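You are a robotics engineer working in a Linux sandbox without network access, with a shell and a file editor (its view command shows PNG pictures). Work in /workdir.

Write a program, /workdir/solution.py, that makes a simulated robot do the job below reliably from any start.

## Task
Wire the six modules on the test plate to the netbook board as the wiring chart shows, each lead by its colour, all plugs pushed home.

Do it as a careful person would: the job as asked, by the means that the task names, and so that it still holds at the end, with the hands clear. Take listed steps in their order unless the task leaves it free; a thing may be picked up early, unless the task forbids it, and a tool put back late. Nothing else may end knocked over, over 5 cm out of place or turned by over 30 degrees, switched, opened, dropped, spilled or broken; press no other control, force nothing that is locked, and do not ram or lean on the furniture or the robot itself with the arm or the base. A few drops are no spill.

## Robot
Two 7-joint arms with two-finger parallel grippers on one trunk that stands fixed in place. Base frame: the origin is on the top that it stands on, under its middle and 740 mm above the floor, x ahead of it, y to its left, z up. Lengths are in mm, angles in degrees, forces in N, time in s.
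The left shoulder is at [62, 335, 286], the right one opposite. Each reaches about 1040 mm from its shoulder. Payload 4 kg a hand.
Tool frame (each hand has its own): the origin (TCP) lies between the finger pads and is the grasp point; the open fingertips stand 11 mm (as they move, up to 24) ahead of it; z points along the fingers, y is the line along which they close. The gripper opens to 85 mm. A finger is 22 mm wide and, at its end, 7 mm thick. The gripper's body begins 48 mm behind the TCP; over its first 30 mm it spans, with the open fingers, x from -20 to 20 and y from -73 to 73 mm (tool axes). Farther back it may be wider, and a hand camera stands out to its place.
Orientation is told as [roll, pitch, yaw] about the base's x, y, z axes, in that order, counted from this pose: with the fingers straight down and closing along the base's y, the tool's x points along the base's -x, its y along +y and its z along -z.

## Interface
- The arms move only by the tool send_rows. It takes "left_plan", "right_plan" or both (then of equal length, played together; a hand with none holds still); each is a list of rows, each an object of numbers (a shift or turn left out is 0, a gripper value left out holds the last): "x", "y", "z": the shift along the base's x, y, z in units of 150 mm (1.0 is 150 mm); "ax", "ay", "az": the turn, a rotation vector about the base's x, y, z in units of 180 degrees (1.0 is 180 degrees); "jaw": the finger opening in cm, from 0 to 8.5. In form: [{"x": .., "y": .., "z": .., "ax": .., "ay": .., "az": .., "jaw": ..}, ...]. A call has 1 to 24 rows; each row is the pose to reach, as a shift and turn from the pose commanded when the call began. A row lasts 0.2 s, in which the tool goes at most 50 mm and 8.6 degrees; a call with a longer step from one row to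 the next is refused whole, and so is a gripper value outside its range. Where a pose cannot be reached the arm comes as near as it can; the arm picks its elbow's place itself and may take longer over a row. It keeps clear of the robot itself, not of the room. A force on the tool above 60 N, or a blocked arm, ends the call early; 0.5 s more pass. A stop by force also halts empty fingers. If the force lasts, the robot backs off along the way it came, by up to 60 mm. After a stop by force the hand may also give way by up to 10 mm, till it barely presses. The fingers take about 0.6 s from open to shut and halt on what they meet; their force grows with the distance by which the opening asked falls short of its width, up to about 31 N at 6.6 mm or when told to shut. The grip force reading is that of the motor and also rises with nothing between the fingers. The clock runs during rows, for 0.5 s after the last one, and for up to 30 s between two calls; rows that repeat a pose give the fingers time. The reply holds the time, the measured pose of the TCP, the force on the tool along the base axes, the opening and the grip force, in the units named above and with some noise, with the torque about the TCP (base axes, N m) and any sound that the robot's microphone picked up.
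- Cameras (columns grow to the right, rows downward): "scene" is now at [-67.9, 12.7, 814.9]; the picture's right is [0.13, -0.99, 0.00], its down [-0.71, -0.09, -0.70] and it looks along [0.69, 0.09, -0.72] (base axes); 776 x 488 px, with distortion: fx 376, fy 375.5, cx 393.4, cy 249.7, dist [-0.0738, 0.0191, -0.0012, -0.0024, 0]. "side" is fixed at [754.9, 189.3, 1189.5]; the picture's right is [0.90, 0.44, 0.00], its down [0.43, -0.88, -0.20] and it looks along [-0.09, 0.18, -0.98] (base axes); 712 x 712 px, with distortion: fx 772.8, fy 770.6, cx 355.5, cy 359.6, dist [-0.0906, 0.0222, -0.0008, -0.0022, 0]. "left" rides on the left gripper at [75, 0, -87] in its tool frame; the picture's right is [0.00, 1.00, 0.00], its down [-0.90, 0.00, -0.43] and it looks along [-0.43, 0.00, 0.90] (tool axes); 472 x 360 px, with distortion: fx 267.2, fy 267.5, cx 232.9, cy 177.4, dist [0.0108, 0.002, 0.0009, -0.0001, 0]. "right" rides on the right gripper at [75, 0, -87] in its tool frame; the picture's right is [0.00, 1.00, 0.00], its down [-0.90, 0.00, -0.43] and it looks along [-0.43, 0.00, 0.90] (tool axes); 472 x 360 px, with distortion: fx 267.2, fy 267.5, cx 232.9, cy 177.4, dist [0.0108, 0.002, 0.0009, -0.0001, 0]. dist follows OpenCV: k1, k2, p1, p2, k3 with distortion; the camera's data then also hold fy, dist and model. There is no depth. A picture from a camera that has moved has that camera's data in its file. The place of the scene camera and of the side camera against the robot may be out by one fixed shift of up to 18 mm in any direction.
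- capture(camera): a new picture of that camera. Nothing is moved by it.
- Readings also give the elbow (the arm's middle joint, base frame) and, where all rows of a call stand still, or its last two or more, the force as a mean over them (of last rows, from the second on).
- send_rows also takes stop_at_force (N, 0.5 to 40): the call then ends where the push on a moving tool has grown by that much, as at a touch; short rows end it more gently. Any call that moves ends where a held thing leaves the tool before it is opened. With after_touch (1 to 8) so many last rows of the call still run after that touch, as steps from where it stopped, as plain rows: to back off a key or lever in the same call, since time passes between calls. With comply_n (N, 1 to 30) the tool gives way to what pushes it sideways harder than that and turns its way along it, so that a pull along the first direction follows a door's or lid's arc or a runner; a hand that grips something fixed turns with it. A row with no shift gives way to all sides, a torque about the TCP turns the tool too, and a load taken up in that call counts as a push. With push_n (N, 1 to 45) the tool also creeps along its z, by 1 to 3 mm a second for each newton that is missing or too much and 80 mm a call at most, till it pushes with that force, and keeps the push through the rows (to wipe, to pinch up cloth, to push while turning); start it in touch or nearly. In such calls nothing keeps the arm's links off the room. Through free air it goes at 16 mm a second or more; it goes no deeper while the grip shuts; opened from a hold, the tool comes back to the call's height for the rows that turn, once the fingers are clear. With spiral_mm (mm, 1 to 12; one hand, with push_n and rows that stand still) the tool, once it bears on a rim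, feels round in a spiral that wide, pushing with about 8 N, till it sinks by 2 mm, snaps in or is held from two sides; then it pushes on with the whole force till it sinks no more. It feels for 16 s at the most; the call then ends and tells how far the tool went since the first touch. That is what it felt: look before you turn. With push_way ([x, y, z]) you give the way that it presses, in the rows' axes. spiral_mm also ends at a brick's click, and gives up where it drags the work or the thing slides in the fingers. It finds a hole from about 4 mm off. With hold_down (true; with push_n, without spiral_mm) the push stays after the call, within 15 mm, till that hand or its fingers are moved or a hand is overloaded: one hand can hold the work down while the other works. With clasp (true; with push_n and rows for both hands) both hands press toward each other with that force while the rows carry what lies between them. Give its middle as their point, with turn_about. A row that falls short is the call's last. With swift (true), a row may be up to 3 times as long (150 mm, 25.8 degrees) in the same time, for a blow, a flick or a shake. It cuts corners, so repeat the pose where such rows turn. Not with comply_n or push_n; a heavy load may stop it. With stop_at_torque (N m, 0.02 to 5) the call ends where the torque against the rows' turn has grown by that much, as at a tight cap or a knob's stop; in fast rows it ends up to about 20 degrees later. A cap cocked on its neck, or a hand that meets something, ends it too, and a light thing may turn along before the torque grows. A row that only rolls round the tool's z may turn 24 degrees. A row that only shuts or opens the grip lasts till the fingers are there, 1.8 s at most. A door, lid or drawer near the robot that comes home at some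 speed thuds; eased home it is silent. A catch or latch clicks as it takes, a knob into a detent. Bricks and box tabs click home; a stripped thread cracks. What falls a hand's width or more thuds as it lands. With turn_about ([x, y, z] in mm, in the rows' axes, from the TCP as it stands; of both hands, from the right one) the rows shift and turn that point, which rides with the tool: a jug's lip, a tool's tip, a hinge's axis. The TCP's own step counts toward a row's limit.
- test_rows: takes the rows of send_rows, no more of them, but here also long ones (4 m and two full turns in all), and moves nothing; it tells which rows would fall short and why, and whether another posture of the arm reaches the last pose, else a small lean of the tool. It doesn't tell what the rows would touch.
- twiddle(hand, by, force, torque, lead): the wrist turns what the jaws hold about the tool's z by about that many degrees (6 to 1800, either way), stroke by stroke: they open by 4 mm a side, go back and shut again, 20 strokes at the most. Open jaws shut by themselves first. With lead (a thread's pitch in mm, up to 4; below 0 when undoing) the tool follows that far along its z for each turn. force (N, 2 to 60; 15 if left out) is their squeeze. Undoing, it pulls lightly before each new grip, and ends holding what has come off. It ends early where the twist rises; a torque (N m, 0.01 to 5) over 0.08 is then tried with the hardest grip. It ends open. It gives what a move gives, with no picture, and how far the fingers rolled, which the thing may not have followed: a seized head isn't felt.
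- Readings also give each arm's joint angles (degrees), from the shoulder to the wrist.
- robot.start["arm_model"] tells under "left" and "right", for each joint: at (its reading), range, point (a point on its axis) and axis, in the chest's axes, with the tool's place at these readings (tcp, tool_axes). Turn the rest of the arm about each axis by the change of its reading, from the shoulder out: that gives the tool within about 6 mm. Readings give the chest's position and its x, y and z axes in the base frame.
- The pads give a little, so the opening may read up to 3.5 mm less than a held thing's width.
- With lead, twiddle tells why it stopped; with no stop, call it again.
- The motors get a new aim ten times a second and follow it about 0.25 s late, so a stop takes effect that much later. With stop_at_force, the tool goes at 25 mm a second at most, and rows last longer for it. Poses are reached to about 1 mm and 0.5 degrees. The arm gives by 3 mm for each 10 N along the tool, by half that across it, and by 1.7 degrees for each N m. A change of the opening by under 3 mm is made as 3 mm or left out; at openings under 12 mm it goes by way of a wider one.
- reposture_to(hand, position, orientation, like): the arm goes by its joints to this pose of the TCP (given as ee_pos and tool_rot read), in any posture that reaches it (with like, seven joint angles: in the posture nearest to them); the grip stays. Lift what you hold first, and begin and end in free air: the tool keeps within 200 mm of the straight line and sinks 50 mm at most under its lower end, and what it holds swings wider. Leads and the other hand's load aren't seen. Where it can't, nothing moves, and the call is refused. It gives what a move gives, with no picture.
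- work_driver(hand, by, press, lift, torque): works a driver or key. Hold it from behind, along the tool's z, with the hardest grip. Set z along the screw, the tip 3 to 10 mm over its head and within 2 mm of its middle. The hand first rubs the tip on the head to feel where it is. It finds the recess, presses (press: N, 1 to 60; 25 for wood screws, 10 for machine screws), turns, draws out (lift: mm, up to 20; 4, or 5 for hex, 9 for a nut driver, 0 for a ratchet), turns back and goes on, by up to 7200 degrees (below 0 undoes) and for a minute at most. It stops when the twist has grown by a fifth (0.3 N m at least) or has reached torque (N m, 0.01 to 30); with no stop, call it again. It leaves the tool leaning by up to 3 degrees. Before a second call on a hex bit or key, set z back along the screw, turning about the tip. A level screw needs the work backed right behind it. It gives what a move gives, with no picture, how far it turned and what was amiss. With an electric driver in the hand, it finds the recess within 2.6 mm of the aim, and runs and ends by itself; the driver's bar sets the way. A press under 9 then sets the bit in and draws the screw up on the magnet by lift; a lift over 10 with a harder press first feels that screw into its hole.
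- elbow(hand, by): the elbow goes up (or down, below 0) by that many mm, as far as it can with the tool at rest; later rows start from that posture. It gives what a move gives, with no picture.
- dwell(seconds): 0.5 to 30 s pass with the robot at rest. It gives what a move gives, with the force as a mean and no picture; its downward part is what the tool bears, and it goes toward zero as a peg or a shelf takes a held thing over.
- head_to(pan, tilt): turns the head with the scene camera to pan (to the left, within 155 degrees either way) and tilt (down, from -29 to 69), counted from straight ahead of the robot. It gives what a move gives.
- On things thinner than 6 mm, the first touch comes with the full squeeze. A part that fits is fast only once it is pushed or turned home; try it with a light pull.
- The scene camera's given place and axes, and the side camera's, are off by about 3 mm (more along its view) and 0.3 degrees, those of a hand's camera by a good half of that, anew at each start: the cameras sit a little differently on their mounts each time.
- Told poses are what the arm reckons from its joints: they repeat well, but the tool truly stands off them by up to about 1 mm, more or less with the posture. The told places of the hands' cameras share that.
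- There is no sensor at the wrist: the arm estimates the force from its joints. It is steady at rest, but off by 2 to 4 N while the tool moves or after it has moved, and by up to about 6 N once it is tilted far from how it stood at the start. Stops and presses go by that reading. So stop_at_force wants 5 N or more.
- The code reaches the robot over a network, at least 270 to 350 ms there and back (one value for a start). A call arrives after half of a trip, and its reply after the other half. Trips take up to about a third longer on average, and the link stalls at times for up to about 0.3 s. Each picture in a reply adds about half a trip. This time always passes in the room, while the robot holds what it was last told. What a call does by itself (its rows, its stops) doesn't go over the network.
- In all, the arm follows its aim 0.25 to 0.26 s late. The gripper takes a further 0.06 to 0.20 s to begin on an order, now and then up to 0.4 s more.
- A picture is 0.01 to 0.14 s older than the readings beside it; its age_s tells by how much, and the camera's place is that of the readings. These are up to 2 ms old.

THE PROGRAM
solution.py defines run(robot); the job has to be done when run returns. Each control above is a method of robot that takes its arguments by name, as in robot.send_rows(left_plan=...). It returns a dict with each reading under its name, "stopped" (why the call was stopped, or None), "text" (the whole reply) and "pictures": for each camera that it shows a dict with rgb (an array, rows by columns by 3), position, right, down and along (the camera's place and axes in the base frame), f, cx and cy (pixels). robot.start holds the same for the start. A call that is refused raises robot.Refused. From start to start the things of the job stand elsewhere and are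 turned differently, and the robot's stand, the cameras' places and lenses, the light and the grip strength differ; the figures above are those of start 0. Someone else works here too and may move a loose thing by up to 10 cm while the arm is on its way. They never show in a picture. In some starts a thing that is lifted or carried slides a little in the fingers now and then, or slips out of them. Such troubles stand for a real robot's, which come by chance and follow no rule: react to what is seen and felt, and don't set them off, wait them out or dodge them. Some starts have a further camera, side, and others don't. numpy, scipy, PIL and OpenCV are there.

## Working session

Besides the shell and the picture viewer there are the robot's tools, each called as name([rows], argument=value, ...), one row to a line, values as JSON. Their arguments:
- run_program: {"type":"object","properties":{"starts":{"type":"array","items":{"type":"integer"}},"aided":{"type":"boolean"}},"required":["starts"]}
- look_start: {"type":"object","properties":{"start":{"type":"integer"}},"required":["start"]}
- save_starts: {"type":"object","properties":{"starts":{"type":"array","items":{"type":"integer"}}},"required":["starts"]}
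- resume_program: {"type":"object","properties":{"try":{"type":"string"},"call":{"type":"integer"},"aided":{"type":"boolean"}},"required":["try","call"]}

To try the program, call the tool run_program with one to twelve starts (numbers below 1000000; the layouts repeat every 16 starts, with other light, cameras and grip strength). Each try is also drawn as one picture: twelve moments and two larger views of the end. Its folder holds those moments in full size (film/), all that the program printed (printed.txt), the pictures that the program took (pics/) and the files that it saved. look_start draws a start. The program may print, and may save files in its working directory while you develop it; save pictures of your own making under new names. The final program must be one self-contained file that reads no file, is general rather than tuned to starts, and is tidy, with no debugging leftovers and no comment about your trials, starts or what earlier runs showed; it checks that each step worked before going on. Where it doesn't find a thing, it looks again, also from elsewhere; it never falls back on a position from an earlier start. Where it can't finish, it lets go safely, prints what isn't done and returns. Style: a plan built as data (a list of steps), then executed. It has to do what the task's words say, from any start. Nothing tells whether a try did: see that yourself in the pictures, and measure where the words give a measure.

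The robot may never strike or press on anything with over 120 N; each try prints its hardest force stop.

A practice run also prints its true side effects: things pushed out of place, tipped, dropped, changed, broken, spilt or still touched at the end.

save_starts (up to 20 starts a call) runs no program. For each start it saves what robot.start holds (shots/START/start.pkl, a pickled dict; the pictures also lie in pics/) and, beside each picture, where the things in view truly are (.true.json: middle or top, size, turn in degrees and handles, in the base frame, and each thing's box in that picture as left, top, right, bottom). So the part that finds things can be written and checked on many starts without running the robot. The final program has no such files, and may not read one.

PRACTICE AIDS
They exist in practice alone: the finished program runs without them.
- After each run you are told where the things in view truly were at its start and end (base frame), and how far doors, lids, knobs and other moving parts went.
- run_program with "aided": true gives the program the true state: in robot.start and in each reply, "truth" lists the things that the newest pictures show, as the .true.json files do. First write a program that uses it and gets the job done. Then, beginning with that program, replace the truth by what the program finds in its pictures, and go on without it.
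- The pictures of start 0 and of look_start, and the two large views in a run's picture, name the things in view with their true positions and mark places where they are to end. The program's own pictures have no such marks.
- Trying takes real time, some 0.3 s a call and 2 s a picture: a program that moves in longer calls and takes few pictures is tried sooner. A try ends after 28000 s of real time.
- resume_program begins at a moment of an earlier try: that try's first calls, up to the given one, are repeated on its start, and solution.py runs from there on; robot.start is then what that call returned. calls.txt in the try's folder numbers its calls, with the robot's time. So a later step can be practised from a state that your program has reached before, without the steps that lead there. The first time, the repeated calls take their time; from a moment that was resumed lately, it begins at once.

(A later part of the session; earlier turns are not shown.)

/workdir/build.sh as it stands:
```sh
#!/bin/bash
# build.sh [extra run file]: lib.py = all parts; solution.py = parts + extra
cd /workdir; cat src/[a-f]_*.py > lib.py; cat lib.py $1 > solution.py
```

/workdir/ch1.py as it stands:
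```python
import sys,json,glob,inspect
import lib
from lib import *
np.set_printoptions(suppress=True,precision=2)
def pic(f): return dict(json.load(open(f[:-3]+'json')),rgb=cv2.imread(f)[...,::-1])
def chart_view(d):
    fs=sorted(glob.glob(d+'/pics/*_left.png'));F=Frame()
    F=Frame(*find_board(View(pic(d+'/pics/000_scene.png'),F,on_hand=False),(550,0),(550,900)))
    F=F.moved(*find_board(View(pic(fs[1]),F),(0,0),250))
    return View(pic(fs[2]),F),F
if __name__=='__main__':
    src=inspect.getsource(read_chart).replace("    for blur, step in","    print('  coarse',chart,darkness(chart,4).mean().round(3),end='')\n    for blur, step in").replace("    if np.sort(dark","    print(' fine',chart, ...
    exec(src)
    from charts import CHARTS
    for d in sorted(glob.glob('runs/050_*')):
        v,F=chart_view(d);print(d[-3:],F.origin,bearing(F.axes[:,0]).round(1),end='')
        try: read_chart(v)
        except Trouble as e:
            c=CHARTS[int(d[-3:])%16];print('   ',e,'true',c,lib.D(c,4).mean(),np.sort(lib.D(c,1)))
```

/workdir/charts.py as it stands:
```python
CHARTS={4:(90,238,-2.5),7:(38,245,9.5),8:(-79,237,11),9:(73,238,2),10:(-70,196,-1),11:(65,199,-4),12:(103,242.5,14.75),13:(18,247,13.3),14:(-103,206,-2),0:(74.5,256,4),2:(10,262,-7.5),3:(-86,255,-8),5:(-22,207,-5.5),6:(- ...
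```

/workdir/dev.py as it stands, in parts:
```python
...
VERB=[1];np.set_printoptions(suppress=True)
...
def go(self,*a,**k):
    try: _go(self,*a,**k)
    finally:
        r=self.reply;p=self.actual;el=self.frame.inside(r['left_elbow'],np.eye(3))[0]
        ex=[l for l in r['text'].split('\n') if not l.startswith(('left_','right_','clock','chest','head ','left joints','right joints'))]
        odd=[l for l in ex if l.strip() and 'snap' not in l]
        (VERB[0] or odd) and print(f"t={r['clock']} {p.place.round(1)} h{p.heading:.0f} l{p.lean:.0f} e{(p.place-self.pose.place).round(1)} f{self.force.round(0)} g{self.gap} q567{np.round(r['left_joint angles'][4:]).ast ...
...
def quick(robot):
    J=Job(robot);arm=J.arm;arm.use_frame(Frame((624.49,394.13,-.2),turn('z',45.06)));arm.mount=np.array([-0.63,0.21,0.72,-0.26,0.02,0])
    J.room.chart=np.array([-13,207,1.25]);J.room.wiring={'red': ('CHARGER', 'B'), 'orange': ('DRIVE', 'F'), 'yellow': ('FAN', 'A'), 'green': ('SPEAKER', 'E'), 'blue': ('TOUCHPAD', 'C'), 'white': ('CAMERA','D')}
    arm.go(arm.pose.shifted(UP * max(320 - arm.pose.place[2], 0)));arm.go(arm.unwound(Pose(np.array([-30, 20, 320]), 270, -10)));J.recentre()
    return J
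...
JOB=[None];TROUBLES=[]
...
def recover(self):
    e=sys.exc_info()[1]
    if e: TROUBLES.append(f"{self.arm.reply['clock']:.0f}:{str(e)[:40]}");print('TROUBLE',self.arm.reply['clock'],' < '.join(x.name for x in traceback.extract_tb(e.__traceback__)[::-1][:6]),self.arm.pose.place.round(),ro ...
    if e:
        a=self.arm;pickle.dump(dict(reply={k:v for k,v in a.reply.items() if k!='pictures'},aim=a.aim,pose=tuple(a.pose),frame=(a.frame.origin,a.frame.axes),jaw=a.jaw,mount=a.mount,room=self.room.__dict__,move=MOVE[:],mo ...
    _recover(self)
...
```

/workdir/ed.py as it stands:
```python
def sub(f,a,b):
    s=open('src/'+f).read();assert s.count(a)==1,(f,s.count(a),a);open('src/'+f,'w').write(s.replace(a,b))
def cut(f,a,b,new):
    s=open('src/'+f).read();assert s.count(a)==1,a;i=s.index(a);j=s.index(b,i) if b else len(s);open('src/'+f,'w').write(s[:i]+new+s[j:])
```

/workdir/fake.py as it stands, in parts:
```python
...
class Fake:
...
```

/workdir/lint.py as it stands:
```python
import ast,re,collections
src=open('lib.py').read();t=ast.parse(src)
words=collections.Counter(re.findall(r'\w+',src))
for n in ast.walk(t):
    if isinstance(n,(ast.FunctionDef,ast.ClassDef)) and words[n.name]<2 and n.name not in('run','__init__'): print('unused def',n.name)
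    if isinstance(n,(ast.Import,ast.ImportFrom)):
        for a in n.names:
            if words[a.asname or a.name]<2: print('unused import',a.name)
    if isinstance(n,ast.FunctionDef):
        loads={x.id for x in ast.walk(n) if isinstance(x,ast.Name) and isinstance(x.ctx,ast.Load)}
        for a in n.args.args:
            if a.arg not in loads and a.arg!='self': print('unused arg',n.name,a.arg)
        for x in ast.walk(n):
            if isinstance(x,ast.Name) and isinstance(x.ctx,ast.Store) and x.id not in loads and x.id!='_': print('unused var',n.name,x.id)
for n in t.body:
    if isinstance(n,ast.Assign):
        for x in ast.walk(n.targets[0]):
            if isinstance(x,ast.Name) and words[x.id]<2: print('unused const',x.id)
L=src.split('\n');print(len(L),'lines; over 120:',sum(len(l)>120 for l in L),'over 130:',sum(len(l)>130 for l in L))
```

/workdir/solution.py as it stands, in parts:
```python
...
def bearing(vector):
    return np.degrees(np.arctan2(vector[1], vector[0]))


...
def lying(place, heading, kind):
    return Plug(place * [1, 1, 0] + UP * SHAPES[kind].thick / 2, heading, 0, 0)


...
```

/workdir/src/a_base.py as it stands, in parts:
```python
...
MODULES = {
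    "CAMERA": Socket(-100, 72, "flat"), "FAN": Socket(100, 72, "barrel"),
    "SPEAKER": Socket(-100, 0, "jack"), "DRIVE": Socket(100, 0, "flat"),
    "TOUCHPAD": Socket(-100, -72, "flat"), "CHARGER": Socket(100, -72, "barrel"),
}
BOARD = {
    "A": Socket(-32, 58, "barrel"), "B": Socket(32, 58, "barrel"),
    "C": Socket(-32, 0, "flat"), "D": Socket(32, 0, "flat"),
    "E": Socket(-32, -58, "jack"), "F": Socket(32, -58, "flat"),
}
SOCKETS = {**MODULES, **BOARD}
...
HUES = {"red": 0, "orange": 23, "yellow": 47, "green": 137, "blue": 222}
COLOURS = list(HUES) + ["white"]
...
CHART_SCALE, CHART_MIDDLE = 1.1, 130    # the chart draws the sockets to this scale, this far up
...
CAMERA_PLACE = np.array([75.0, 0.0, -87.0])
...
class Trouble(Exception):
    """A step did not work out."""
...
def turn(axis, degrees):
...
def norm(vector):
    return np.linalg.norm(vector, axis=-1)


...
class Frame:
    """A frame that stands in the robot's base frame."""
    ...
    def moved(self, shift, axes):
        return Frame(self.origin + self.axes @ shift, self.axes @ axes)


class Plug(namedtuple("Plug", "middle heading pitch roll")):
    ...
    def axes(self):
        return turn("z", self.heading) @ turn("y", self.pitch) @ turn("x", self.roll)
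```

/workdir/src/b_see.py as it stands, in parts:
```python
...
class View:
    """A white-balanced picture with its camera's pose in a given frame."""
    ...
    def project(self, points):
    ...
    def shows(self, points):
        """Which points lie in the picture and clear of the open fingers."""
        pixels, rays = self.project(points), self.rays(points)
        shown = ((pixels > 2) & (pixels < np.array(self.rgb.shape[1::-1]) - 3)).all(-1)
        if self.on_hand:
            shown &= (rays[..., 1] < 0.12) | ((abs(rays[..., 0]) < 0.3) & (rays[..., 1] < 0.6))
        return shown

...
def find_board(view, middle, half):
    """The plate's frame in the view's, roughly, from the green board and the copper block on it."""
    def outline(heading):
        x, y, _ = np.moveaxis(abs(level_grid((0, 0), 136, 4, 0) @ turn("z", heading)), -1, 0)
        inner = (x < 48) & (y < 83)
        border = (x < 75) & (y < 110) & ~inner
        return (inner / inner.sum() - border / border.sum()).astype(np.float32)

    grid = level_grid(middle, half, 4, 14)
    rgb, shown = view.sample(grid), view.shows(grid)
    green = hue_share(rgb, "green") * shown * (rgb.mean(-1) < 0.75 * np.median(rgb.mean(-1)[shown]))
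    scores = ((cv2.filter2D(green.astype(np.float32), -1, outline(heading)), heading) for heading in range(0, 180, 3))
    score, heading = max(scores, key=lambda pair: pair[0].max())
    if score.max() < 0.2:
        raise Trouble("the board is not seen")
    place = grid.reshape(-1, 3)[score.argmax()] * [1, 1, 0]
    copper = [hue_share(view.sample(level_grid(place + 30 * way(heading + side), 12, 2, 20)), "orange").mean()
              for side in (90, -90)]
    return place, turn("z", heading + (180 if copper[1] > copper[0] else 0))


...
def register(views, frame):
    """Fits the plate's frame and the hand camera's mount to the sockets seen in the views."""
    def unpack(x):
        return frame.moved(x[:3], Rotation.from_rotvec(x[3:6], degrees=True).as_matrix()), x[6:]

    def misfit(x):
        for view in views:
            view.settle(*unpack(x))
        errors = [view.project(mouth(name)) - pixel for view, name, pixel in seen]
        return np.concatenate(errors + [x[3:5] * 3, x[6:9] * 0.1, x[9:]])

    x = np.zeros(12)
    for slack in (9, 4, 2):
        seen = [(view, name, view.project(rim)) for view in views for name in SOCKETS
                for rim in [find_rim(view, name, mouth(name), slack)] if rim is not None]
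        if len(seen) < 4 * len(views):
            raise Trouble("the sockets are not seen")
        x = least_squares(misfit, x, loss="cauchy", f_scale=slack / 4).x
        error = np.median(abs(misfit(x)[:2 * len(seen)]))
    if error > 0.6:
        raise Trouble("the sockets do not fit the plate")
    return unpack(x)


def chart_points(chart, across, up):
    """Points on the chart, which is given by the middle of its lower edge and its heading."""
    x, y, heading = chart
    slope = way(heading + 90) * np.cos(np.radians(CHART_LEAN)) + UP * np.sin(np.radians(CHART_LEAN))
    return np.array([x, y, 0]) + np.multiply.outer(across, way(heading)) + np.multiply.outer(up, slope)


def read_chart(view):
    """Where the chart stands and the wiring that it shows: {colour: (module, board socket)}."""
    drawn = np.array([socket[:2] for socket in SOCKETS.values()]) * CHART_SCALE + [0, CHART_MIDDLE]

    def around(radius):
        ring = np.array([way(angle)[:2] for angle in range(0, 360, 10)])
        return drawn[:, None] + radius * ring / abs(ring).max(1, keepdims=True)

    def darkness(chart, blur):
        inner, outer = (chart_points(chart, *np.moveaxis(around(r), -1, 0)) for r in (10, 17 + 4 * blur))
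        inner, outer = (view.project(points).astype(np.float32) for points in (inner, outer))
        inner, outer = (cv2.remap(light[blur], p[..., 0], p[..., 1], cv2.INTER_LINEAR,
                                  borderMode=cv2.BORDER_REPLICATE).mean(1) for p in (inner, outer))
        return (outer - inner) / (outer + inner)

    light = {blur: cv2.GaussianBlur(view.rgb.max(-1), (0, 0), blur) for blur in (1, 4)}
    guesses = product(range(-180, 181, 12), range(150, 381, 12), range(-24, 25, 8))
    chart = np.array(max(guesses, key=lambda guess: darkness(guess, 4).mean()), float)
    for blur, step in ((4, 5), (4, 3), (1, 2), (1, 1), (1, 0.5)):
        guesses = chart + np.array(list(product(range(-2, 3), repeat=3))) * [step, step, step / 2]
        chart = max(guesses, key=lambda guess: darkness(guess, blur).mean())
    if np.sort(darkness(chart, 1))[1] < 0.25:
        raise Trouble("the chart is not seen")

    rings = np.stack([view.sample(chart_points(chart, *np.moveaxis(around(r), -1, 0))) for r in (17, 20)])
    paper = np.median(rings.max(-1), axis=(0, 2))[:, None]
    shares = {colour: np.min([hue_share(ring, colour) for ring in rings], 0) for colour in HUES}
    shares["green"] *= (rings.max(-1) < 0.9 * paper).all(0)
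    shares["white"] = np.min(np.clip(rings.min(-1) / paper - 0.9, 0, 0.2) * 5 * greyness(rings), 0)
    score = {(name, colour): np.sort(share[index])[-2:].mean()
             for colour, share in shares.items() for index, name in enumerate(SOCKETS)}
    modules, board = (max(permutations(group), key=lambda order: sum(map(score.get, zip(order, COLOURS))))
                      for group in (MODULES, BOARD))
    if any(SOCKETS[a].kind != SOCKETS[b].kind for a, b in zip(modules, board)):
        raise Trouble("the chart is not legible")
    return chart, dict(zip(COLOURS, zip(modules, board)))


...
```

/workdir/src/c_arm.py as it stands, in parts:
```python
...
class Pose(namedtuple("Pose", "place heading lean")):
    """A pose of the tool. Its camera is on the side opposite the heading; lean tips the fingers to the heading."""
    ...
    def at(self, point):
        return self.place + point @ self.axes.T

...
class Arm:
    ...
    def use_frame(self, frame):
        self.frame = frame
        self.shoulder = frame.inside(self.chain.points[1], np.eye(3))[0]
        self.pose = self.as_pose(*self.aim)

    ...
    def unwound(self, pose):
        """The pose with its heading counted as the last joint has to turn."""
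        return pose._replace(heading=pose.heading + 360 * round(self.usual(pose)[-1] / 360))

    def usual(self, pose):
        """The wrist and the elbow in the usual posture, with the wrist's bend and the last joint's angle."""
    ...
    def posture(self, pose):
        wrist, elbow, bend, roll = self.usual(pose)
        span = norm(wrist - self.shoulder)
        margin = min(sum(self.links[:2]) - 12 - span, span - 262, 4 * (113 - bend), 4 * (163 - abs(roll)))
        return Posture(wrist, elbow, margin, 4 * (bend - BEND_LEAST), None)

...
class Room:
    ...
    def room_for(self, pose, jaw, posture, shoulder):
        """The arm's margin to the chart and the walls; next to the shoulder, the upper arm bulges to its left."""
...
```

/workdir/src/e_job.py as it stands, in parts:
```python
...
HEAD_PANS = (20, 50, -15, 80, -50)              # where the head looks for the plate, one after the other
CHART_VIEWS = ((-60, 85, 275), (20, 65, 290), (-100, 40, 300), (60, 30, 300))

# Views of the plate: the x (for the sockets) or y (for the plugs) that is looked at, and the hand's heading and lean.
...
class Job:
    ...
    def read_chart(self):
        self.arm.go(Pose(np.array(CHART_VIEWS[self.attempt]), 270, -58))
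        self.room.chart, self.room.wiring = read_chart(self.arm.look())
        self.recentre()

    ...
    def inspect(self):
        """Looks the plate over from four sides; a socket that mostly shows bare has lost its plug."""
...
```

```bash
cd /workdir; cat > ch2.py <<'E'
from ch1 import *
from fake import Fake
J=Job(Fake(6));arm=J.arm;arm.use_frame(Frame((624.49,394.13,-.2),turn('z',45.06)))
for p in CHART_VIEWS:
    P=arm.unwound(Pose(np.array(p),270,-58));print(p,'margin',round(arm.posture(P).margin),'bend',round(arm.usual(P)[2]),'roll',round(arm.usual(P)[3]))
src=inspect.getsource(read_chart).replace("    if np.sort(dark","    lib.R=[chart,np.sort(darkness(chart,1))]\n    if 0 and np.sort(dark").replace("    modules, board =","    lib.R.append(score)\n    modules, board =")
exec(src)
W={'red': ('CHARGER', 'B'), 'orange': ('DRIVE', 'F'), 'yellow': ('FAN', 'A'), 'green': ('SPEAKER', 'E'), 'blue': ('TOUCHPAD', 'C'), 'white': ('CAMERA','D')}
def rep(v,tag):
    try: w=read_chart(v)[1]==W
    except Trouble as e: w=str(e)
    c,d,s=lib.R;print(tag,c,d[[0,1,6]],w,'least true',round(min(s[n,k] for k in W for n in W[k]),2),'most false',round(max(s[n,k] for k in W for n in SOCKETS if n not in W[k]),2))
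for d in sorted(glob.glob('runs/050_*')):
    v,F=chart_view(d);rep(v,d[-3:])
v,F=chart_view('runs/050_start630')
for b in (1,1.5,2):
    p=dict(v.picture,rgb=cv2.GaussianBlur(v.picture['rgb'],(0,0),b));rep(View(p,F),f'blur{b}')
for sh in (250,-250): rep(View(v.picture,F.moved([sh,0,0],np.eye(3))),f'off{sh}')
for d in sorted(glob.glob('runs/050_*'))[:2]:
    v,F=chart_view(d)
    for f in sorted(glob.glob(d+'/pics/*_left.png'))[1:12:3]:
        rep(View(dict(v.picture,rgb=pic(f)['rgb']),F),'other picture')
E
OMP_NUM_THREADS=1 python3 ch2.py
```

```text
(-60, 85, 275) margin -21 bend 118 roll -128
(20, 65, 290) margin -105 bend 139 roll -108
(-100, 40, 300) margin -60 bend 128 roll -129
(60, 30, 300) margin -102 bend 139 roll -108
620 [106.   243.5   14.25] [0.28 0.32 0.44] True least true 0.5 most false 0.72
621 [ 16.  245.5  13.5] [0.28 0.33 0.38] True least true 0.5 most false 0.77
622 [-104.5   204.5    -2.25] [0.36 0.37 0.46] True least true 0.5 most false 1.0
623 [-31.5  244.5    4.75] [0.27 0.3  0.4 ] True least true 0.5 most false 0.81
624 [ 73.5  259.     3.75] [0.28 0.34 0.44] True least true 0.5 most false 0.8
625 [-12.5 206.    1.5] [0.27 0.33 0.42] True least true 0.5 most false 1.0
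626 [ 11.  260.5  -7.5] [0.32 0.33 0.44] True least true 0.5 most false 0.97
627 [-86.5  255.5   -7.75] [0.35 0.35 0.46] True least true 0.5 most false 0.6
628 [ 91.   238.    -2.75] [0.37 0.43 0.51] True least true 0.5 most false 0.74
629 [-24.   204.    -6.25] [0.27 0.33 0.4 ] True least true 0.5 most false 0.94
630 [-72.5 233.    8. ] [0.22 0.24 0.32] True least true 0.5 most false 1.0
631 [ 37.5 243.    9. ] [0.3  0.33 0.43] True least true 0.5 most false 1.0
blur1 [-72.5 233.    8. ] [0.21 0.22 0.3 ] True least true 0.5 most false 1.0
blur1.5 [-72.5 233.    8. ] [0.2  0.2  0.29] True least true 0.47 most false 1.0
blur2 [-72.5 233.    8. ] [0.18 0.19 0.28] True least true 0.42 most false 1.0
off250 [-95.5 288.   19. ] [-0.05 -0.02  0.06] the chart is not legible least true 0.0 most false 1.0
off-250 [177.5 233.    8. ] [0.22 0.24 0.32] True least true 0.5 most false 1.0
other picture [-30.   282.5   -0.25] [-0.03 -0.02  0.21] the chart is not legible least true 0.0 most false 1.0
other picture [-112.5   167.      4.75] [0.01 0.01 0.13] the chart is not legible least true 0.0 most false 1.0
other picture [-101.5   153.5     0.75] [-0.    0.07  0.26] the chart is not legible least true 0.0 most false 1.0
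other picture [-42.5 159.5  -6. ] [-0.02 -0.01  0.02] the chart is not legible least true 0.0 most false 1.0
other picture [-51. 298.   0.] [-0.02 -0.01  0.23] the chart is not legible least true 0.0 most false 1.0
other picture [-115.5  166.     5.5] [0.01 0.02 0.18] the chart is not legible least true 0.0 most false 1.0
other picture [-87.5  158.    -0.25] [-0.    0.06  0.19] the chart is not legible least true 0.0 most false 1.0
other picture [-35.5 163.5  -7. ] [-0.03 -0.02  0.04] the chart is not legible least true 0.0 most false 1.0
```

```bash
cd /workdir; cat > ch3.py <<'E'
from ch1 import *
from fake import Fake
from charts import CHARTS
J=Job(Fake(6));arm=J.arm;arm.use_frame(Frame((624.49,394.13,-.2),turn('z',45.06)))
v0,F=chart_view('runs/050_start630');v0=View(v0.picture,F)
T=np.array([[0,1,0],[-.902,0,-.431],[-.431,0,.902]]).T
drawn=np.array([s[:2] for s in SOCKETS.values()])*CHART_SCALE+[0,CHART_MIDDLE]
pts=np.vstack([drawn+d for d in product((-22,22),repeat=2)])
def rate(P):
    P=arm.unwound(P);po=arm.posture(P);v0.place,v0.axes=P.at(CAMERA_PLACE),P.axes@T
    sh=np.mean([v0.shows(chart_points(c,*pts.T)).all() for c in CHARTS.values()])
    if sh<.8: return po.margin,sh,0,0
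    g=[]
    for c in CHARTS.values(): J.room.chart=np.array(c,float);g.append(J.room.room_for(P,85,po,arm.shoulder))
    size=np.mean([np.ptp(v0.project(chart_points(c,*drawn.T)),axis=0)[1] for c in CHARTS.values()])
    return round(po.margin),sh,round(min(g)),round(size)
print('now',rate(Pose(np.array([-60,85,275]),270,-58)))
o=[]
for x,y,z,h,l in product(range(-150,31,30),range(20,101,20),range(250,351,25),(255,270,285),(-58,-50,-42,-34)):
    P=Pose(np.array([x,y,z]),h,l)
    if arm.posture(arm.unwound(P)).margin<0: continue
    r=rate(P)
    if r[1]>.93 and r[2]>20: o.append((r,(x,y,z,h,l)))
print(len(o))
for x in range(-150,31,30):
    for r in sorted([r for r in o if r[1][0]==x],key=lambda r:(-r[0][1],-r[0][3]))[:4]: print(r)
E
OMP_NUM_THREADS=1 python3 ch3.py
```

```text
now (np.float64(-21.29688337769977), np.float64(0.625), 0, 0)
12
((24, np.float64(1.0), 49, 134), (-150, 80, 300, 255, -58))
((12, np.float64(1.0), 47, 131), (-150, 60, 300, 255, -58))
((25, np.float64(1.0), 53, 126), (-150, 100, 350, 255, -50))
((15, np.float64(1.0), 51, 125), (-150, 80, 350, 255, -50))
((16, np.float64(0.9375), 48, 126), (-120, 80, 350, 255, -50))
((27, np.float64(0.9375), 50, 126), (-120, 100, 350, 255, -50))
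((4, np.float64(0.9375), 47, 125), (-120, 60, 350, 255, -50))
((1, np.float64(0.9375), 45, 124), (-120, 60, 325, 255, -58))
((3, np.float64(0.9375), 44, 125), (-90, 60, 350, 255, -50))
```

```bash
cd /workdir; sed -i 's/product((-22,22),repeat=2)/product((-13,13),repeat=2)/; s/(255,270,285)/(240,255,270)/; s/\[:4\]/[:3]/; s/r\[1\]>.93/r[1]>.99/; s/return round(po.margin),sh,/return round(po.margin),float(sh),/' ch3.py; OMP_NUM_THREADS=1 python3 ch3.py
```

```text
now (-21, 0.8125, 31, 127)
14
((35, 1.0, 48, 143), (-150, 80, 275, 255, -58))
((35, 1.0, 50, 136), (-150, 100, 300, 255, -58))
((39, 1.0, 52, 135), (-150, 100, 325, 255, -50))
((4, 1.0, 47, 125), (-120, 60, 350, 255, -50))
((3, 1.0, 44, 125), (-90, 60, 350, 255, -50))
((3, 1.0, 32, 136), (-30, 100, 275, 270, -50))
```

```bash
cd /workdir; python3 - <<'E'
from ed import *
sub('b_see.py','if np.sort(darkness(chart, 1))[1] < 0.25:','if np.sort(darkness(chart, 1))[1] < 0.13:')
sub('e_job.py','''CHART_VIEWS = ((-60, 85, 275), (20, 65, 290), (-100, 40, 300), (60, 30, 300))
''','''OVERVIEW = Pose(np.array([-30, 20, 320]), 270, -10)
CHART_VIEWS = (Pose(np.array([-60, 85, 275]), 270, -58), Pose(np.array([-150, 90, 300]), 255, -58),
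               Pose(np.array([-30, 100, 275]), 270, -50), Pose(np.array([-90, 60, 350]), 255, -50))
''')
sub('e_job.py','arm.go(arm.unwound(Pose(np.array([-30, 20, 320]), 270, -10)))','arm.go(arm.unwound(OVERVIEW))')
sub('e_job.py','self.arm.go(Pose(np.array(CHART_VIEWS[self.attempt]), 270, -58))','self.arm.go(OVERVIEW, CHART_VIEWS[self.attempt])')
E
cat > e14.py <<'E'
import os
S=int(os.getcwd().split('start')[-1]) if 'start' in os.getcwd() else 0
W={'red': ('CHARGER', 'B'), 'orange': ('DRIVE', 'F'), 'yellow': ('FAN', 'A'), 'green': ('SPEAKER', 'E'), 'blue': ('TOUCHPAD', 'C'), 'white': ('CAMERA','D')}
def main(robot):
    VERB[0]=0
    J=Job(robot);JOB[0]=J
    def tryit(f,k,say=lambda:''):
        J.attempt=k
        try: f(J);print('OK',f.__name__,k,say());return True
        except (Trouble,robot.Refused) as e: print('FAIL',f.__name__,k,e);TROUBLES.append(f'{f.__name__[:6]}{k}:{str(e)[:22]}')
    fr=lambda:(J.arm.frame.origin.round(1),round(bearing(J.arm.frame.axes[:,0]),1))
    tryit(Job.find_plate,1+S%4,fr)
    for k in (1,2): tryit(Job.find_plate,k,fr)
    tryit(Job.find_plate,0,fr)
    for k in (0,1,2,3):
        J.room.chart=None
        tryit(Job.read_chart,k,lambda:(J.room.chart,J.room.wiring==W));c=J.room.chart;J.room.chart=None;J.recover();J.room.chart=c
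    for k in (1,2,3): tryit(Job.calibrate,k,fr);J.recover()
    for k in (1,2): tryit(Job.survey_bench,k,lambda:{c:len(b) for c,b in J.room.lying.items()});J.recover()
    for k in (1,2): tryit(Job.inspect,k);J.recover()
E
cat dev.py e14.py > /tmp/run.py; ./build.sh /tmp/run.py; python3 -m py_compile solution.py && echo ok
```

```text
ok
```

run_program(starts=[630,10,12,19], aided=true)

```text
start 630: the program ran to its end; ended at 269 s after 135 calls; force stops 0; side effects: none; picture: runs/051_start630/film.png
truly, at the start (base frame, mm): white lead middle [797.0, 629.0, 2.0]; white plug middle [879.0, 526.0, 5.0], turned 39.0 degrees; white plug middle [714.0, 731.0, 5.0], turned 39.0 degrees; green lead middle [396.0, 159.0, 2.0]; green plug middle [485.0, 58.0, 6.0], turned 42.0 degrees; green plug middle [307.0, 259.0, 6.0], turned 42.0 degrees; blue lead middle [706.0, 618.0, 2.0]; blue plug middle [815.0, 544.0, 5.0], turned 56.0 degrees; blue plug middle [597.0, 691.0, 5.0], turned 56.0 degrees; yellow lead middle [495.0, 232.0, 2.0]; yellow plug middle [596.0, 148.0, 6.0], turned 50.0 degrees; yellow plug middle [394.0, 316.0, 6.0], turned 50.0 degrees; orange lead middle [458.0, 197.0, 2.0]; orange plug middle [550.0, 103.0, 5.0], turned 45.0 degrees; orange plug middle [366.0, 290.0, 5.0], turned 44.0 degrees; red lead middle [841.0, 649.0, 2.0]
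truly, at the end (base frame, mm): white lead middle [797.0, 629.0, 2.0]; white plug middle [879.0, 526.0, 5.0], turned 39.0 degrees; white plug middle [714.0, 731.0, 5.0], turned 39.0 degrees; green lead middle [396.0, 159.0, 2.0]; green plug middle [485.0, 58.0, 6.0], turned 42.0 degrees; green plug middle [307.0, 259.0, 6.0], turned 42.0 degrees; blue lead middle [706.0, 618.0, 2.0]; blue plug middle [815.0, 544.0, 5.0], turned 56.0 degrees; blue plug middle [597.0, 691.0, 5.0], turned 56.0 degrees; yellow lead middle [495.0, 232.0, 2.0]; yellow plug middle [596.0, 148.0, 6.0], turned 50.0 degrees; yellow plug middle [394.0, 316.0, 6.0], turned 50.0 degrees; orange lead middle [458.0, 197.0, 2.0]; orange plug middle [550.0, 103.0, 5.0], turned 45.0 degrees; orange plug middle [366.0, 290.0, 5.0], turned 44.0 degrees; red lead middle [841.0, 649.0, 2.0]
END 0

start 10: the program ran to its end; ended at 262 s after 134 calls; force stops 0; side effects: none; picture: runs/051_start10/film.png
truly, at the start (base frame, mm): white lead middle [827.0, 568.0, 2.0]; white plug middle [918.0, 473.0, 5.0], turned 44.0 degrees; white plug middle [735.0, 662.0, 5.0], turned 44.0 degrees; green lead middle [333.0, 262.0, 2.0]; green plug middle [429.0, 168.0, 6.0], turned 46.0 degrees; green plug middle [237.0, 355.0, 6.0], turned 46.0 degrees; blue lead middle [772.0, 565.0, 2.0]; blue plug middle [865.0, 472.0, 5.0], turned 45.0 degrees; blue plug middle [679.0, 657.0, 5.0], turned 45.0 degrees; yellow lead middle [467.0, 261.0, 2.0]; yellow plug middle [569.0, 177.0, 6.0], turned 51.0 degrees; yellow plug middle [365.0, 345.0, 6.0], turned 51.0 degrees; orange lead middle [443.0, 232.0, 2.0]; orange plug middle [540.0, 144.0, 5.0], turned 48.0 degrees; orange plug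 middle [345.0, 319.0, 5.0], turned 48.0 degrees; red lead middle [753.0, 674.0, 2.0]
truly, at the end (base frame, mm): white lead middle [827.0, 568.0, 2.0]; white plug middle [918.0, 473.0, 5.0], turned 44.0 degrees; white plug middle [735.0, 662.0, 5.0], turned 44.0 degrees; green lead middle [333.0, 262.0, 2.0]; green plug middle [429.0, 168.0, 6.0], turned 46.0 degrees; green plug middle [237.0, 355.0, 6.0], turned 46.0 degrees; blue lead middle [772.0, 565.0, 2.0]; blue plug middle [865.0, 472.0, 5.0], turned 45.0 degrees; blue plug middle [679.0, 657.0, 5.0], turned 45.0 degrees; yellow lead middle [467.0, 261.0, 2.0]; yellow plug middle [569.0, 177.0, 6.0], turned 51.0 degrees; yellow plug middle [365.0, 345.0, 6.0], turned 51.0 degrees; orange lead middle [443.0, 232.0, 2.0]; orange plug middle [540.0, 144.0, 5.0], turned 48.0 degrees; orange plug middle [345.0, 319.0, 5.0], turned 48.0 degrees; red lead middle [753.0, 674.0, 2.0]
END 0

start 12: the program ran to its end; ended at 256 s after 133 calls; force stops 0; side effects: none; picture: runs/051_start12/film.png
truly, at the start (base frame, mm): white lead middle [815.0, 584.0, 2.0]; white plug middle [915.0, 497.0, 5.0], turned 49.0 degrees; white plug middle [716.0, 670.0, 5.0], turned 49.0 degrees; green lead middle [382.0, 192.0, 2.0]; green plug middle [489.0, 111.0, 6.0], turned 53.0 degrees; green plug middle [275.0, 272.0, 6.0], turned 53.0 degrees; blue lead middle [770.0, 552.0, 2.0]; blue plug middle [856.0, 453.0, 5.0], turned 41.0 degrees; blue plug middle [684.0, 652.0, 5.0], turned 41.0 degrees; yellow lead middle [390.0, 312.0, 2.0]; yellow plug middle [499.0, 237.0, 6.0], turned 55.0 degrees; yellow plug middle [282.0, 387.0, 6.0], turned 55.0 degrees; orange lead middle [492.0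, 218.0, 2.0]; orange plug middle [609.0, 158.0, 5.0], turned 63.0 degrees; orange plug middle [375.0, 277.0, 5.0], turned 63.0 degrees; red lead middle [863.0, 627.0, 2.0]
truly, at the end (base frame, mm): white lead middle [815.0, 584.0, 2.0]; white plug middle [915.0, 497.0, 5.0], turned 49.0 degrees; white plug middle [716.0, 670.0, 5.0], turned 49.0 degrees; green lead middle [382.0, 192.0, 2.0]; green plug middle [489.0, 111.0, 6.0], turned 53.0 degrees; green plug middle [275.0, 272.0, 6.0], turned 53.0 degrees; blue lead middle [770.0, 552.0, 2.0]; blue plug middle [856.0, 453.0, 5.0], turned 41.0 degrees; blue plug middle [684.0, 652.0, 5.0], turned 41.0 degrees; yellow lead middle [390.0, 312.0, 2.0]; yellow plug middle [499.0, 237.0, 6.0], turned 55.0 degrees; yellow plug middle [282.0, 387.0, 6.0], turned 55.0 degrees; orange lead middle [492.0, 218.0, 2.0]; orange plug middle [609.0, 158.0, 5.0], turned 63.0 degrees; orange plug middle [375.0, 277.0, 5.0], turned 63.0 degrees; red lead middle [863.0, 627.0, 2.0]
END 0

start 19: the program ran to its end; ended at 270 s after 134 calls; force stops 0; side effects: none; picture: runs/051_start19/film.png
truly, at the start (base frame, mm): white lead middle [801.0, 580.0, 2.0]; white plug middle [895.0, 488.0, 5.0], turned 46.0 degrees; white plug middle [707.0, 672.0, 5.0], turned 46.0 degrees; green lead middle [383.0, 184.0, 2.0]; green plug middle [474.0, 86.0, 6.0], turned 43.0 degrees; green plug middle [292.0, 282.0, 6.0], turned 43.0 degrees; blue lead middle [710.0, 602.0, 2.0]; blue plug middle [796.0, 502.0, 5.0], turned 41.0 degrees; blue plug middle [624.0, 701.0, 5.0], turned 41.0 degrees; yellow lead middle [433.0, 273.0, 3.0]; yellow plug middle [527.0, 180.0, 6.0], turned 45.0 degrees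; yellow plug middle [339.0, 365.0, 6.0], turned 45.0 degrees; orange lead middle [470.0, 225.0, 2.0]; orange plug middle [581.0, 154.0, 5.0], turned 58.0 degrees; orange plug middle [359.0, 295.0, 5.0], turned 58.0 degrees; red lead middle [849.0, 651.0, 2.0]
truly, at the end (base frame, mm): white lead middle [801.0, 580.0, 2.0]; white plug middle [895.0, 488.0, 5.0], turned 46.0 degrees; white plug middle [707.0, 672.0, 5.0], turned 46.0 degrees; green lead middle [383.0, 184.0, 2.0]; green plug middle [474.0, 86.0, 6.0], turned 43.0 degrees; green plug middle [292.0, 282.0, 6.0], turned 43.0 degrees; blue lead middle [710.0, 602.0, 2.0]; blue plug middle [796.0, 502.0, 5.0], turned 41.0 degrees; blue plug middle [624.0, 701.0, 5.0], turned 41.0 degrees; yellow lead middle [433.0, 273.0, 3.0]; yellow plug middle [527.0, 180.0, 6.0], turned 45.0 degrees; yellow plug middle [339.0, 365.0, 6.0], turned 45.0 degrees; orange lead middle [470.0, 225.0, 2.0]; orange plug middle [581.0, 154.0, 5.0], turned 58.0 degrees; orange plug middle [359.0, 295.0, 5.0], turned 58.0 degrees; red lead middle [849.0, 651.0, 2.0]
END 0
```

```bash
cd /workdir; grep -h "^OK\|^FAIL" runs/051_start630/log.txt | cut -c1-120; cat runs/051_*/log.txt | grep -c "^OK"; cat runs/051_*/log.txt | grep "read_chart" | grep -c True;  cat runs/051_*/log.txt | grep -v "^OK" | cut -c1-150 | head -5
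cat > ch4.py <<'E'
from ch1 import *
import re
s=inspect.getsource(find_board).replace("    if score.max() < 0.2:","    lib.B=score.max()\n    if 0:").replace("    return place,","    lib.C=sorted(copper)\n    return place,");exec(s)
s=inspect.getsource(register).replace("        if len(seen) <","        lib.N.append(len(seen))\n        if 0 and len(seen) <").replace("    if error > 0.6:","    lib.E=error\n    if 0:");exec(s)
rng=np.random.default_rng(0)
def worse(p,how):
    a=p['rgb'].astype(np.float32)
    if how=='blur': a=cv2.GaussianBlur(a,(0,0),0.9)
    if how=='noise': a=a+rng.normal(size=a.shape)*5
    if how=='dark': a=a*.65+rng.normal(size=a.shape)*2
    if how=='bright': a=a*1.3
    return dict(p,rgb=np.clip(a,0,255).astype(np.uint8))
if __name__=='__main__':
  for how in ('none','blur','noise','dark','bright'):
    R=[]
    for d in sorted(glob.glob('runs/050_*')):
        fs=sorted(glob.glob(d+'/pics/*_left.png'));P=lambda f:worse(pic(f),how);F=Frame()
        F=Frame(*find_board(View(P(d+'/pics/000_scene.png'),F,on_hand=False),(550,0),(550,900)));r=[lib.B,lib.C[1]-lib.C[0]]
        F=F.moved(*find_board(View(P(fs[1]),F),(0,0),250));r+=[lib.B,lib.C[1]-lib.C[0]]
        try: ok=read_chart(View(P(fs[2]),F))[1]=={'red': ('CHARGER', 'B'), 'orange': ('DRIVE', 'F'), 'yellow': ('FAN', 'A'), 'green': ('SPEAKER', 'E'), 'blue': ('TOUCHPAD', 'C'), 'white': ('CAMERA','D')}
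        except Trouble as e: ok=0;print('  ',d,e)
        if len(fs)<9:
            fs=sorted(glob.glob('runs/051_start630/pics/*_left.png'))[6:]
        lib.N=[];G,m=register([View(P(f),F) for f in fs[3:9]],F)
        R.append(r+[ok,min(lib.N),lib.E,norm(G.origin[:2]-[624.5,394.1])])
    R=np.array(R);print(how,'\n  min',R.min(0),'\n  max',R.max(0))
E
OMP_NUM_THREADS=1 python3 ch4.py
```

```text
OK find_plate 3 (array([624.8, 395.5,   0. ]), np.float64(45.0))
OK find_plate 1 (array([624.8, 391.5,   0. ]), np.float64(45.0))
OK find_plate 2 (array([624.8, 391.5,   0. ]), np.float64(45.0))
OK find_plate 0 (array([624.8, 395.5,   0. ]), np.float64(45.0))
OK read_chart 0 (array([-72.5, 233. ,   8. ]), True)
OK read_chart 1 (array([-69.5, 232. ,   7.5]), True)
OK read_chart 2 (array([-73.5 , 232.5 ,   8.25]), True)
OK read_chart 3 (array([-71.5 , 232.5 ,   7.75]), True)
OK calibrate 1 (array([625.3, 393.6,  -0.2]), np.float64(45.1))
OK calibrate 2 (array([625.3, 393.5,  -0.7]), np.float64(44.8))
OK calibrate 3 (array([625.2, 393.3,  -0.9]), np.float64(45.1))
OK survey_bench 1 {'red': 91, 'orange': 80, 'yellow': 104, 'green': 138, 'blue': 87, 'white': 96}
OK survey_bench 2 {'red': 72, 'orange': 90, 'yellow': 130, 'green': 135, 'blue': 94, 'white': 102}
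OK inspect 1 
OK inspect 2 
60
16
none 
  min [ 0.45  0.56  0.46  0.85  1.   51.    0.06  0.24] 
  max [ 0.61  0.77  0.5   0.97  1.   57.    0.14  1.51]
blur 
  min [ 0.43  0.58  0.45  0.88  1.   44.    0.08  0.27] 
  max [ 0.59  0.73  0.5   0.96  1.   48.    0.15  1.55]
   runs/050_start622 the chart is not legible
noise 
  min [ 0.34  0.52  0.39  0.84  0.   51.    0.07  0.24] 
  max [ 0.53  0.7   0.47  0.96  1.   57.    0.14  1.51]
dark 
  min [ 0.38  0.58  0.43  0.85  1.   50.    0.06  0.24] 
  max [ 0.56  0.74  0.48  0.97  1.   57.    0.14  1.51]
bright 
  min [ 0.45  0.56  0.46  0.85  1.   51.    0.06  0.24] 
  max [ 0.61  0.76  0.5   0.97  1.   57.    0.14  1.51]
```

```bash
cd /workdir; cat > ch5.py <<'E'
from ch4 import *
src=inspect.getsource(read_chart).replace("    modules, board =","    lib.R=(score,chart)\n    modules, board =")
exec(src)
W={'red': ('CHARGER', 'B'), 'orange': ('DRIVE', 'F'), 'yellow': ('FAN', 'A'), 'green': ('SPEAKER', 'E'), 'blue': ('TOUCHPAD', 'C'), 'white': ('CAMERA','D')}
def margin(s):
    o=[]
    for g,i in ((MODULES,0),(BOARD,1)):
        true=tuple(W[c][i] for c in COLOURS);f=lambda order:sum(map(s.get,zip(order,COLOURS)))
        b=max((p for p in permutations(g) if p!=true),key=f);o.append((f(true)-f(b),[f'{c}:{n}' for n,c,t in zip(b,COLOURS,true) if n!=t]))
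    return min(o)
def allviews():
    for d in sorted(glob.glob('runs/050_*')): yield d[-3:],*chart_view(d)
    for d in sorted(glob.glob('runs/051_*')):
        F=Frame((623,395,0),turn('z',45))
        for k,f in enumerate(sorted(glob.glob(d+'/pics/*_left.png'))[5:9]):
            if k: yield f'{d[-2:]}v{k}',View(pic(f),F),F
if __name__=='__main__':
  V=list(allviews())
  for how in ('none','noise','blur','dark','bright'):
    M=[]
    for tag,v,F in V:
        with suppress(Trouble): read_chart(View(worse(v.picture,how),F))
        M.append((*margin(lib.R[0]),tag))
    M.sort();print(how,'median',round(M[len(M)//2][0],2),[(round(float(m),2),t,w) for m,w,t in M[:3]])
  with suppress(Trouble): read_chart(View(worse(V[2][1].picture,'noise'),V[2][2]))
  for c in COLOURS: print(f'{c:7}',np.array([lib.R[0][n,c] for n in SOCKETS]))
  print(list(SOCKETS))
E
OMP_NUM_THREADS=1 python3 ch5.py
```

```text
none median 0.54 [(0.18, '30v2', ['blue:CAMERA', 'white:TOUCHPAD']), (0.19, '630', ['blue:CAMERA', 'white:TOUCHPAD']), (0.24, '622', ['green:CAMERA', 'white:SPEAKER'])]
noise median 0.53 [(0.12, '630', ['blue:CAMERA', 'white:TOUCHPAD']), (0.17, '622', ['green:CAMERA', 'white:SPEAKER']), (0.23, '30v2', ['blue:CAMERA', 'white:TOUCHPAD'])]
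blur median 0.39 [(-0.04, '12v1', ['yellow:D', 'white:A']), (0.11, '12v3', ['orange:CAMERA', 'white:DRIVE']), (0.2, '10v3', ['green:CAMERA', 'white:SPEAKER'])]
dark median 0.5 [(0.04, '622', ['green:CAMERA', 'white:SPEAKER']), (0.15, '630', ['blue:CAMERA', 'white:TOUCHPAD']), (0.21, '12v3', ['orange:CAMERA', 'white:DRIVE'])]
bright median 0.53 [(0.1, '630', ['blue:CAMERA', 'white:TOUCHPAD']), (0.14, '30v2', ['blue:CAMERA', 'white:TOUCHPAD']), (0.22, '622', ['green:CAMERA', 'white:SPEAKER'])]
red     [0.  0.  0.  0.  0.  0.5 0.  0.5 0.  0.  0.  0. ]
orange  [0.   0.   0.   0.96 0.   0.   0.   0.   0.   0.   0.   1.  ]
yellow  [0.  1.  0.  0.  0.  0.  0.5 0.  0.  0.  0.  0. ]
green   [0.   0.   0.44 0.   0.   0.   0.   0.   0.   0.   0.5  0.  ]
blue    [0.   0.   0.   0.   0.64 0.   0.   0.   1.   0.   0.   0.  ]
white   [0.45 0.47 0.97 0.39 0.45 0.75 0.   0.   0.   0.5  0.   0.  ]
['CAMERA', 'FAN', 'SPEAKER', 'DRIVE', 'TOUCHPAD', 'CHARGER', 'A', 'B', 'C', 'D', 'E', 'F']
```

```bash
cd /workdir; python3 - <<'E'
from ed import *
cut('b_see.py','''    shares["white"] = np.min(np.clip(rings''','''    return chart, dict(zip(COLOURS''','''    score = {(name, colour): np.sort(share[index])[-2:].mean()
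             for colour, share in shares.items() for index, name in enumerate(SOCKETS)}
    modules, board = (max(permutations(group), key=lambda order: sum(map(score.get, zip(order, HUES))))
                      for group in (MODULES, BOARD))
    faintest = min(score[end] for order in (modules, board) for end in zip(order, HUES))
    if faintest < 0.1 or any(SOCKETS[a].kind != SOCKETS[b].kind for a, b in zip(modules, board)):
        raise Trouble("the chart is not legible")
''')
sub('b_see.py','''    """Where the chart stands and the wiring that it shows: {colour: (module, board socket)}."""''','''    """Where the chart stands and the wiring that it shows: {colour: (module, board socket)}.

    The white line hardly stands out from the paper; it joins the two sockets that no coloured line leaves."""''')
E
./build.sh /dev/null; cat > ch6.py <<'E'
from ch5 import *
V=list(allviews())
for how in ('none','noise','blur','dark','bright'):
    M=[];ok=0
    for tag,v,F in V:
        with suppress(Trouble): ok+=read_chart(View(worse(v.picture,how),F))[1]==W
        s=lib.R[0]
        M.append((min((round(float(s[n,k]),2),k,n,tag) for k in HUES for n in W[k]),max((round(float(s[n,k]),2),k,n,tag) for k in HUES for n in SOCKETS if n not in W[k])))
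    print(how,ok,'of',len(V),'least true',sorted(m[0] for m in M)[:2],'most false',sorted(m[1] for m in M)[-2:])
E
OMP_NUM_THREADS=1 python3 ch6.py
```

```text
none 24 of 24 least true [(0.48, 'yellow', 'A', '12v3'), (0.5, 'red', 'B', '10v1')] most false [(0.27, 'green', 'B', '631'), (0.33, 'green', 'B', '19v1')]
noise 24 of 24 least true [(0.32, 'orange', 'F', '12v1'), (0.46, 'green', 'SPEAKER', '10v3')] most false [(0.23, 'green', 'B', '631'), (0.29, 'orange', 'B', '12v1')]
blur 24 of 24 least true [(0.43, 'yellow', 'A', '12v1'), (0.44, 'yellow', 'A', '12v3')] most false [(0.24, 'orange', 'B', '12v3'), (0.26, 'green', 'B', '631')]
dark 24 of 24 least true [(0.49, 'yellow', 'A', '12v3'), (0.5, 'green', 'SPEAKER', '622')] most false [(0.19, 'green', 'D', '12v2'), (0.2, 'orange', 'B', '12v3')]
bright 24 of 24 least true [(0.5, 'red', 'B', '10v1'), (0.5, 'red', 'B', '10v2')] most false [(0.27, 'green', 'B', '631'), (0.34, 'green', 'B', '19v1')]
```

```bash
cd /workdir; ./build.sh /dev/null; python3 lint.py; python3 -m py_compile solution.py && echo compiled; grep -n "print(\|open(\|pickle\|truth" solution.py; cp solution.py clean_052.py; rm -rf src_052; cp -r src src_052; diff clean_049.py clean_052.py | grep -c '^[<>]'
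```

```text
1872 lines; over 120: 0 over 130: 0
compiled
1841:            print(f"Trying to {step.words}: {trouble}")
1861:            print(f"Not done: could not {step.words}; nothing is wired.")
1871:            print(f"Not done: the {colour} lead is not in {socket}.")
20
```

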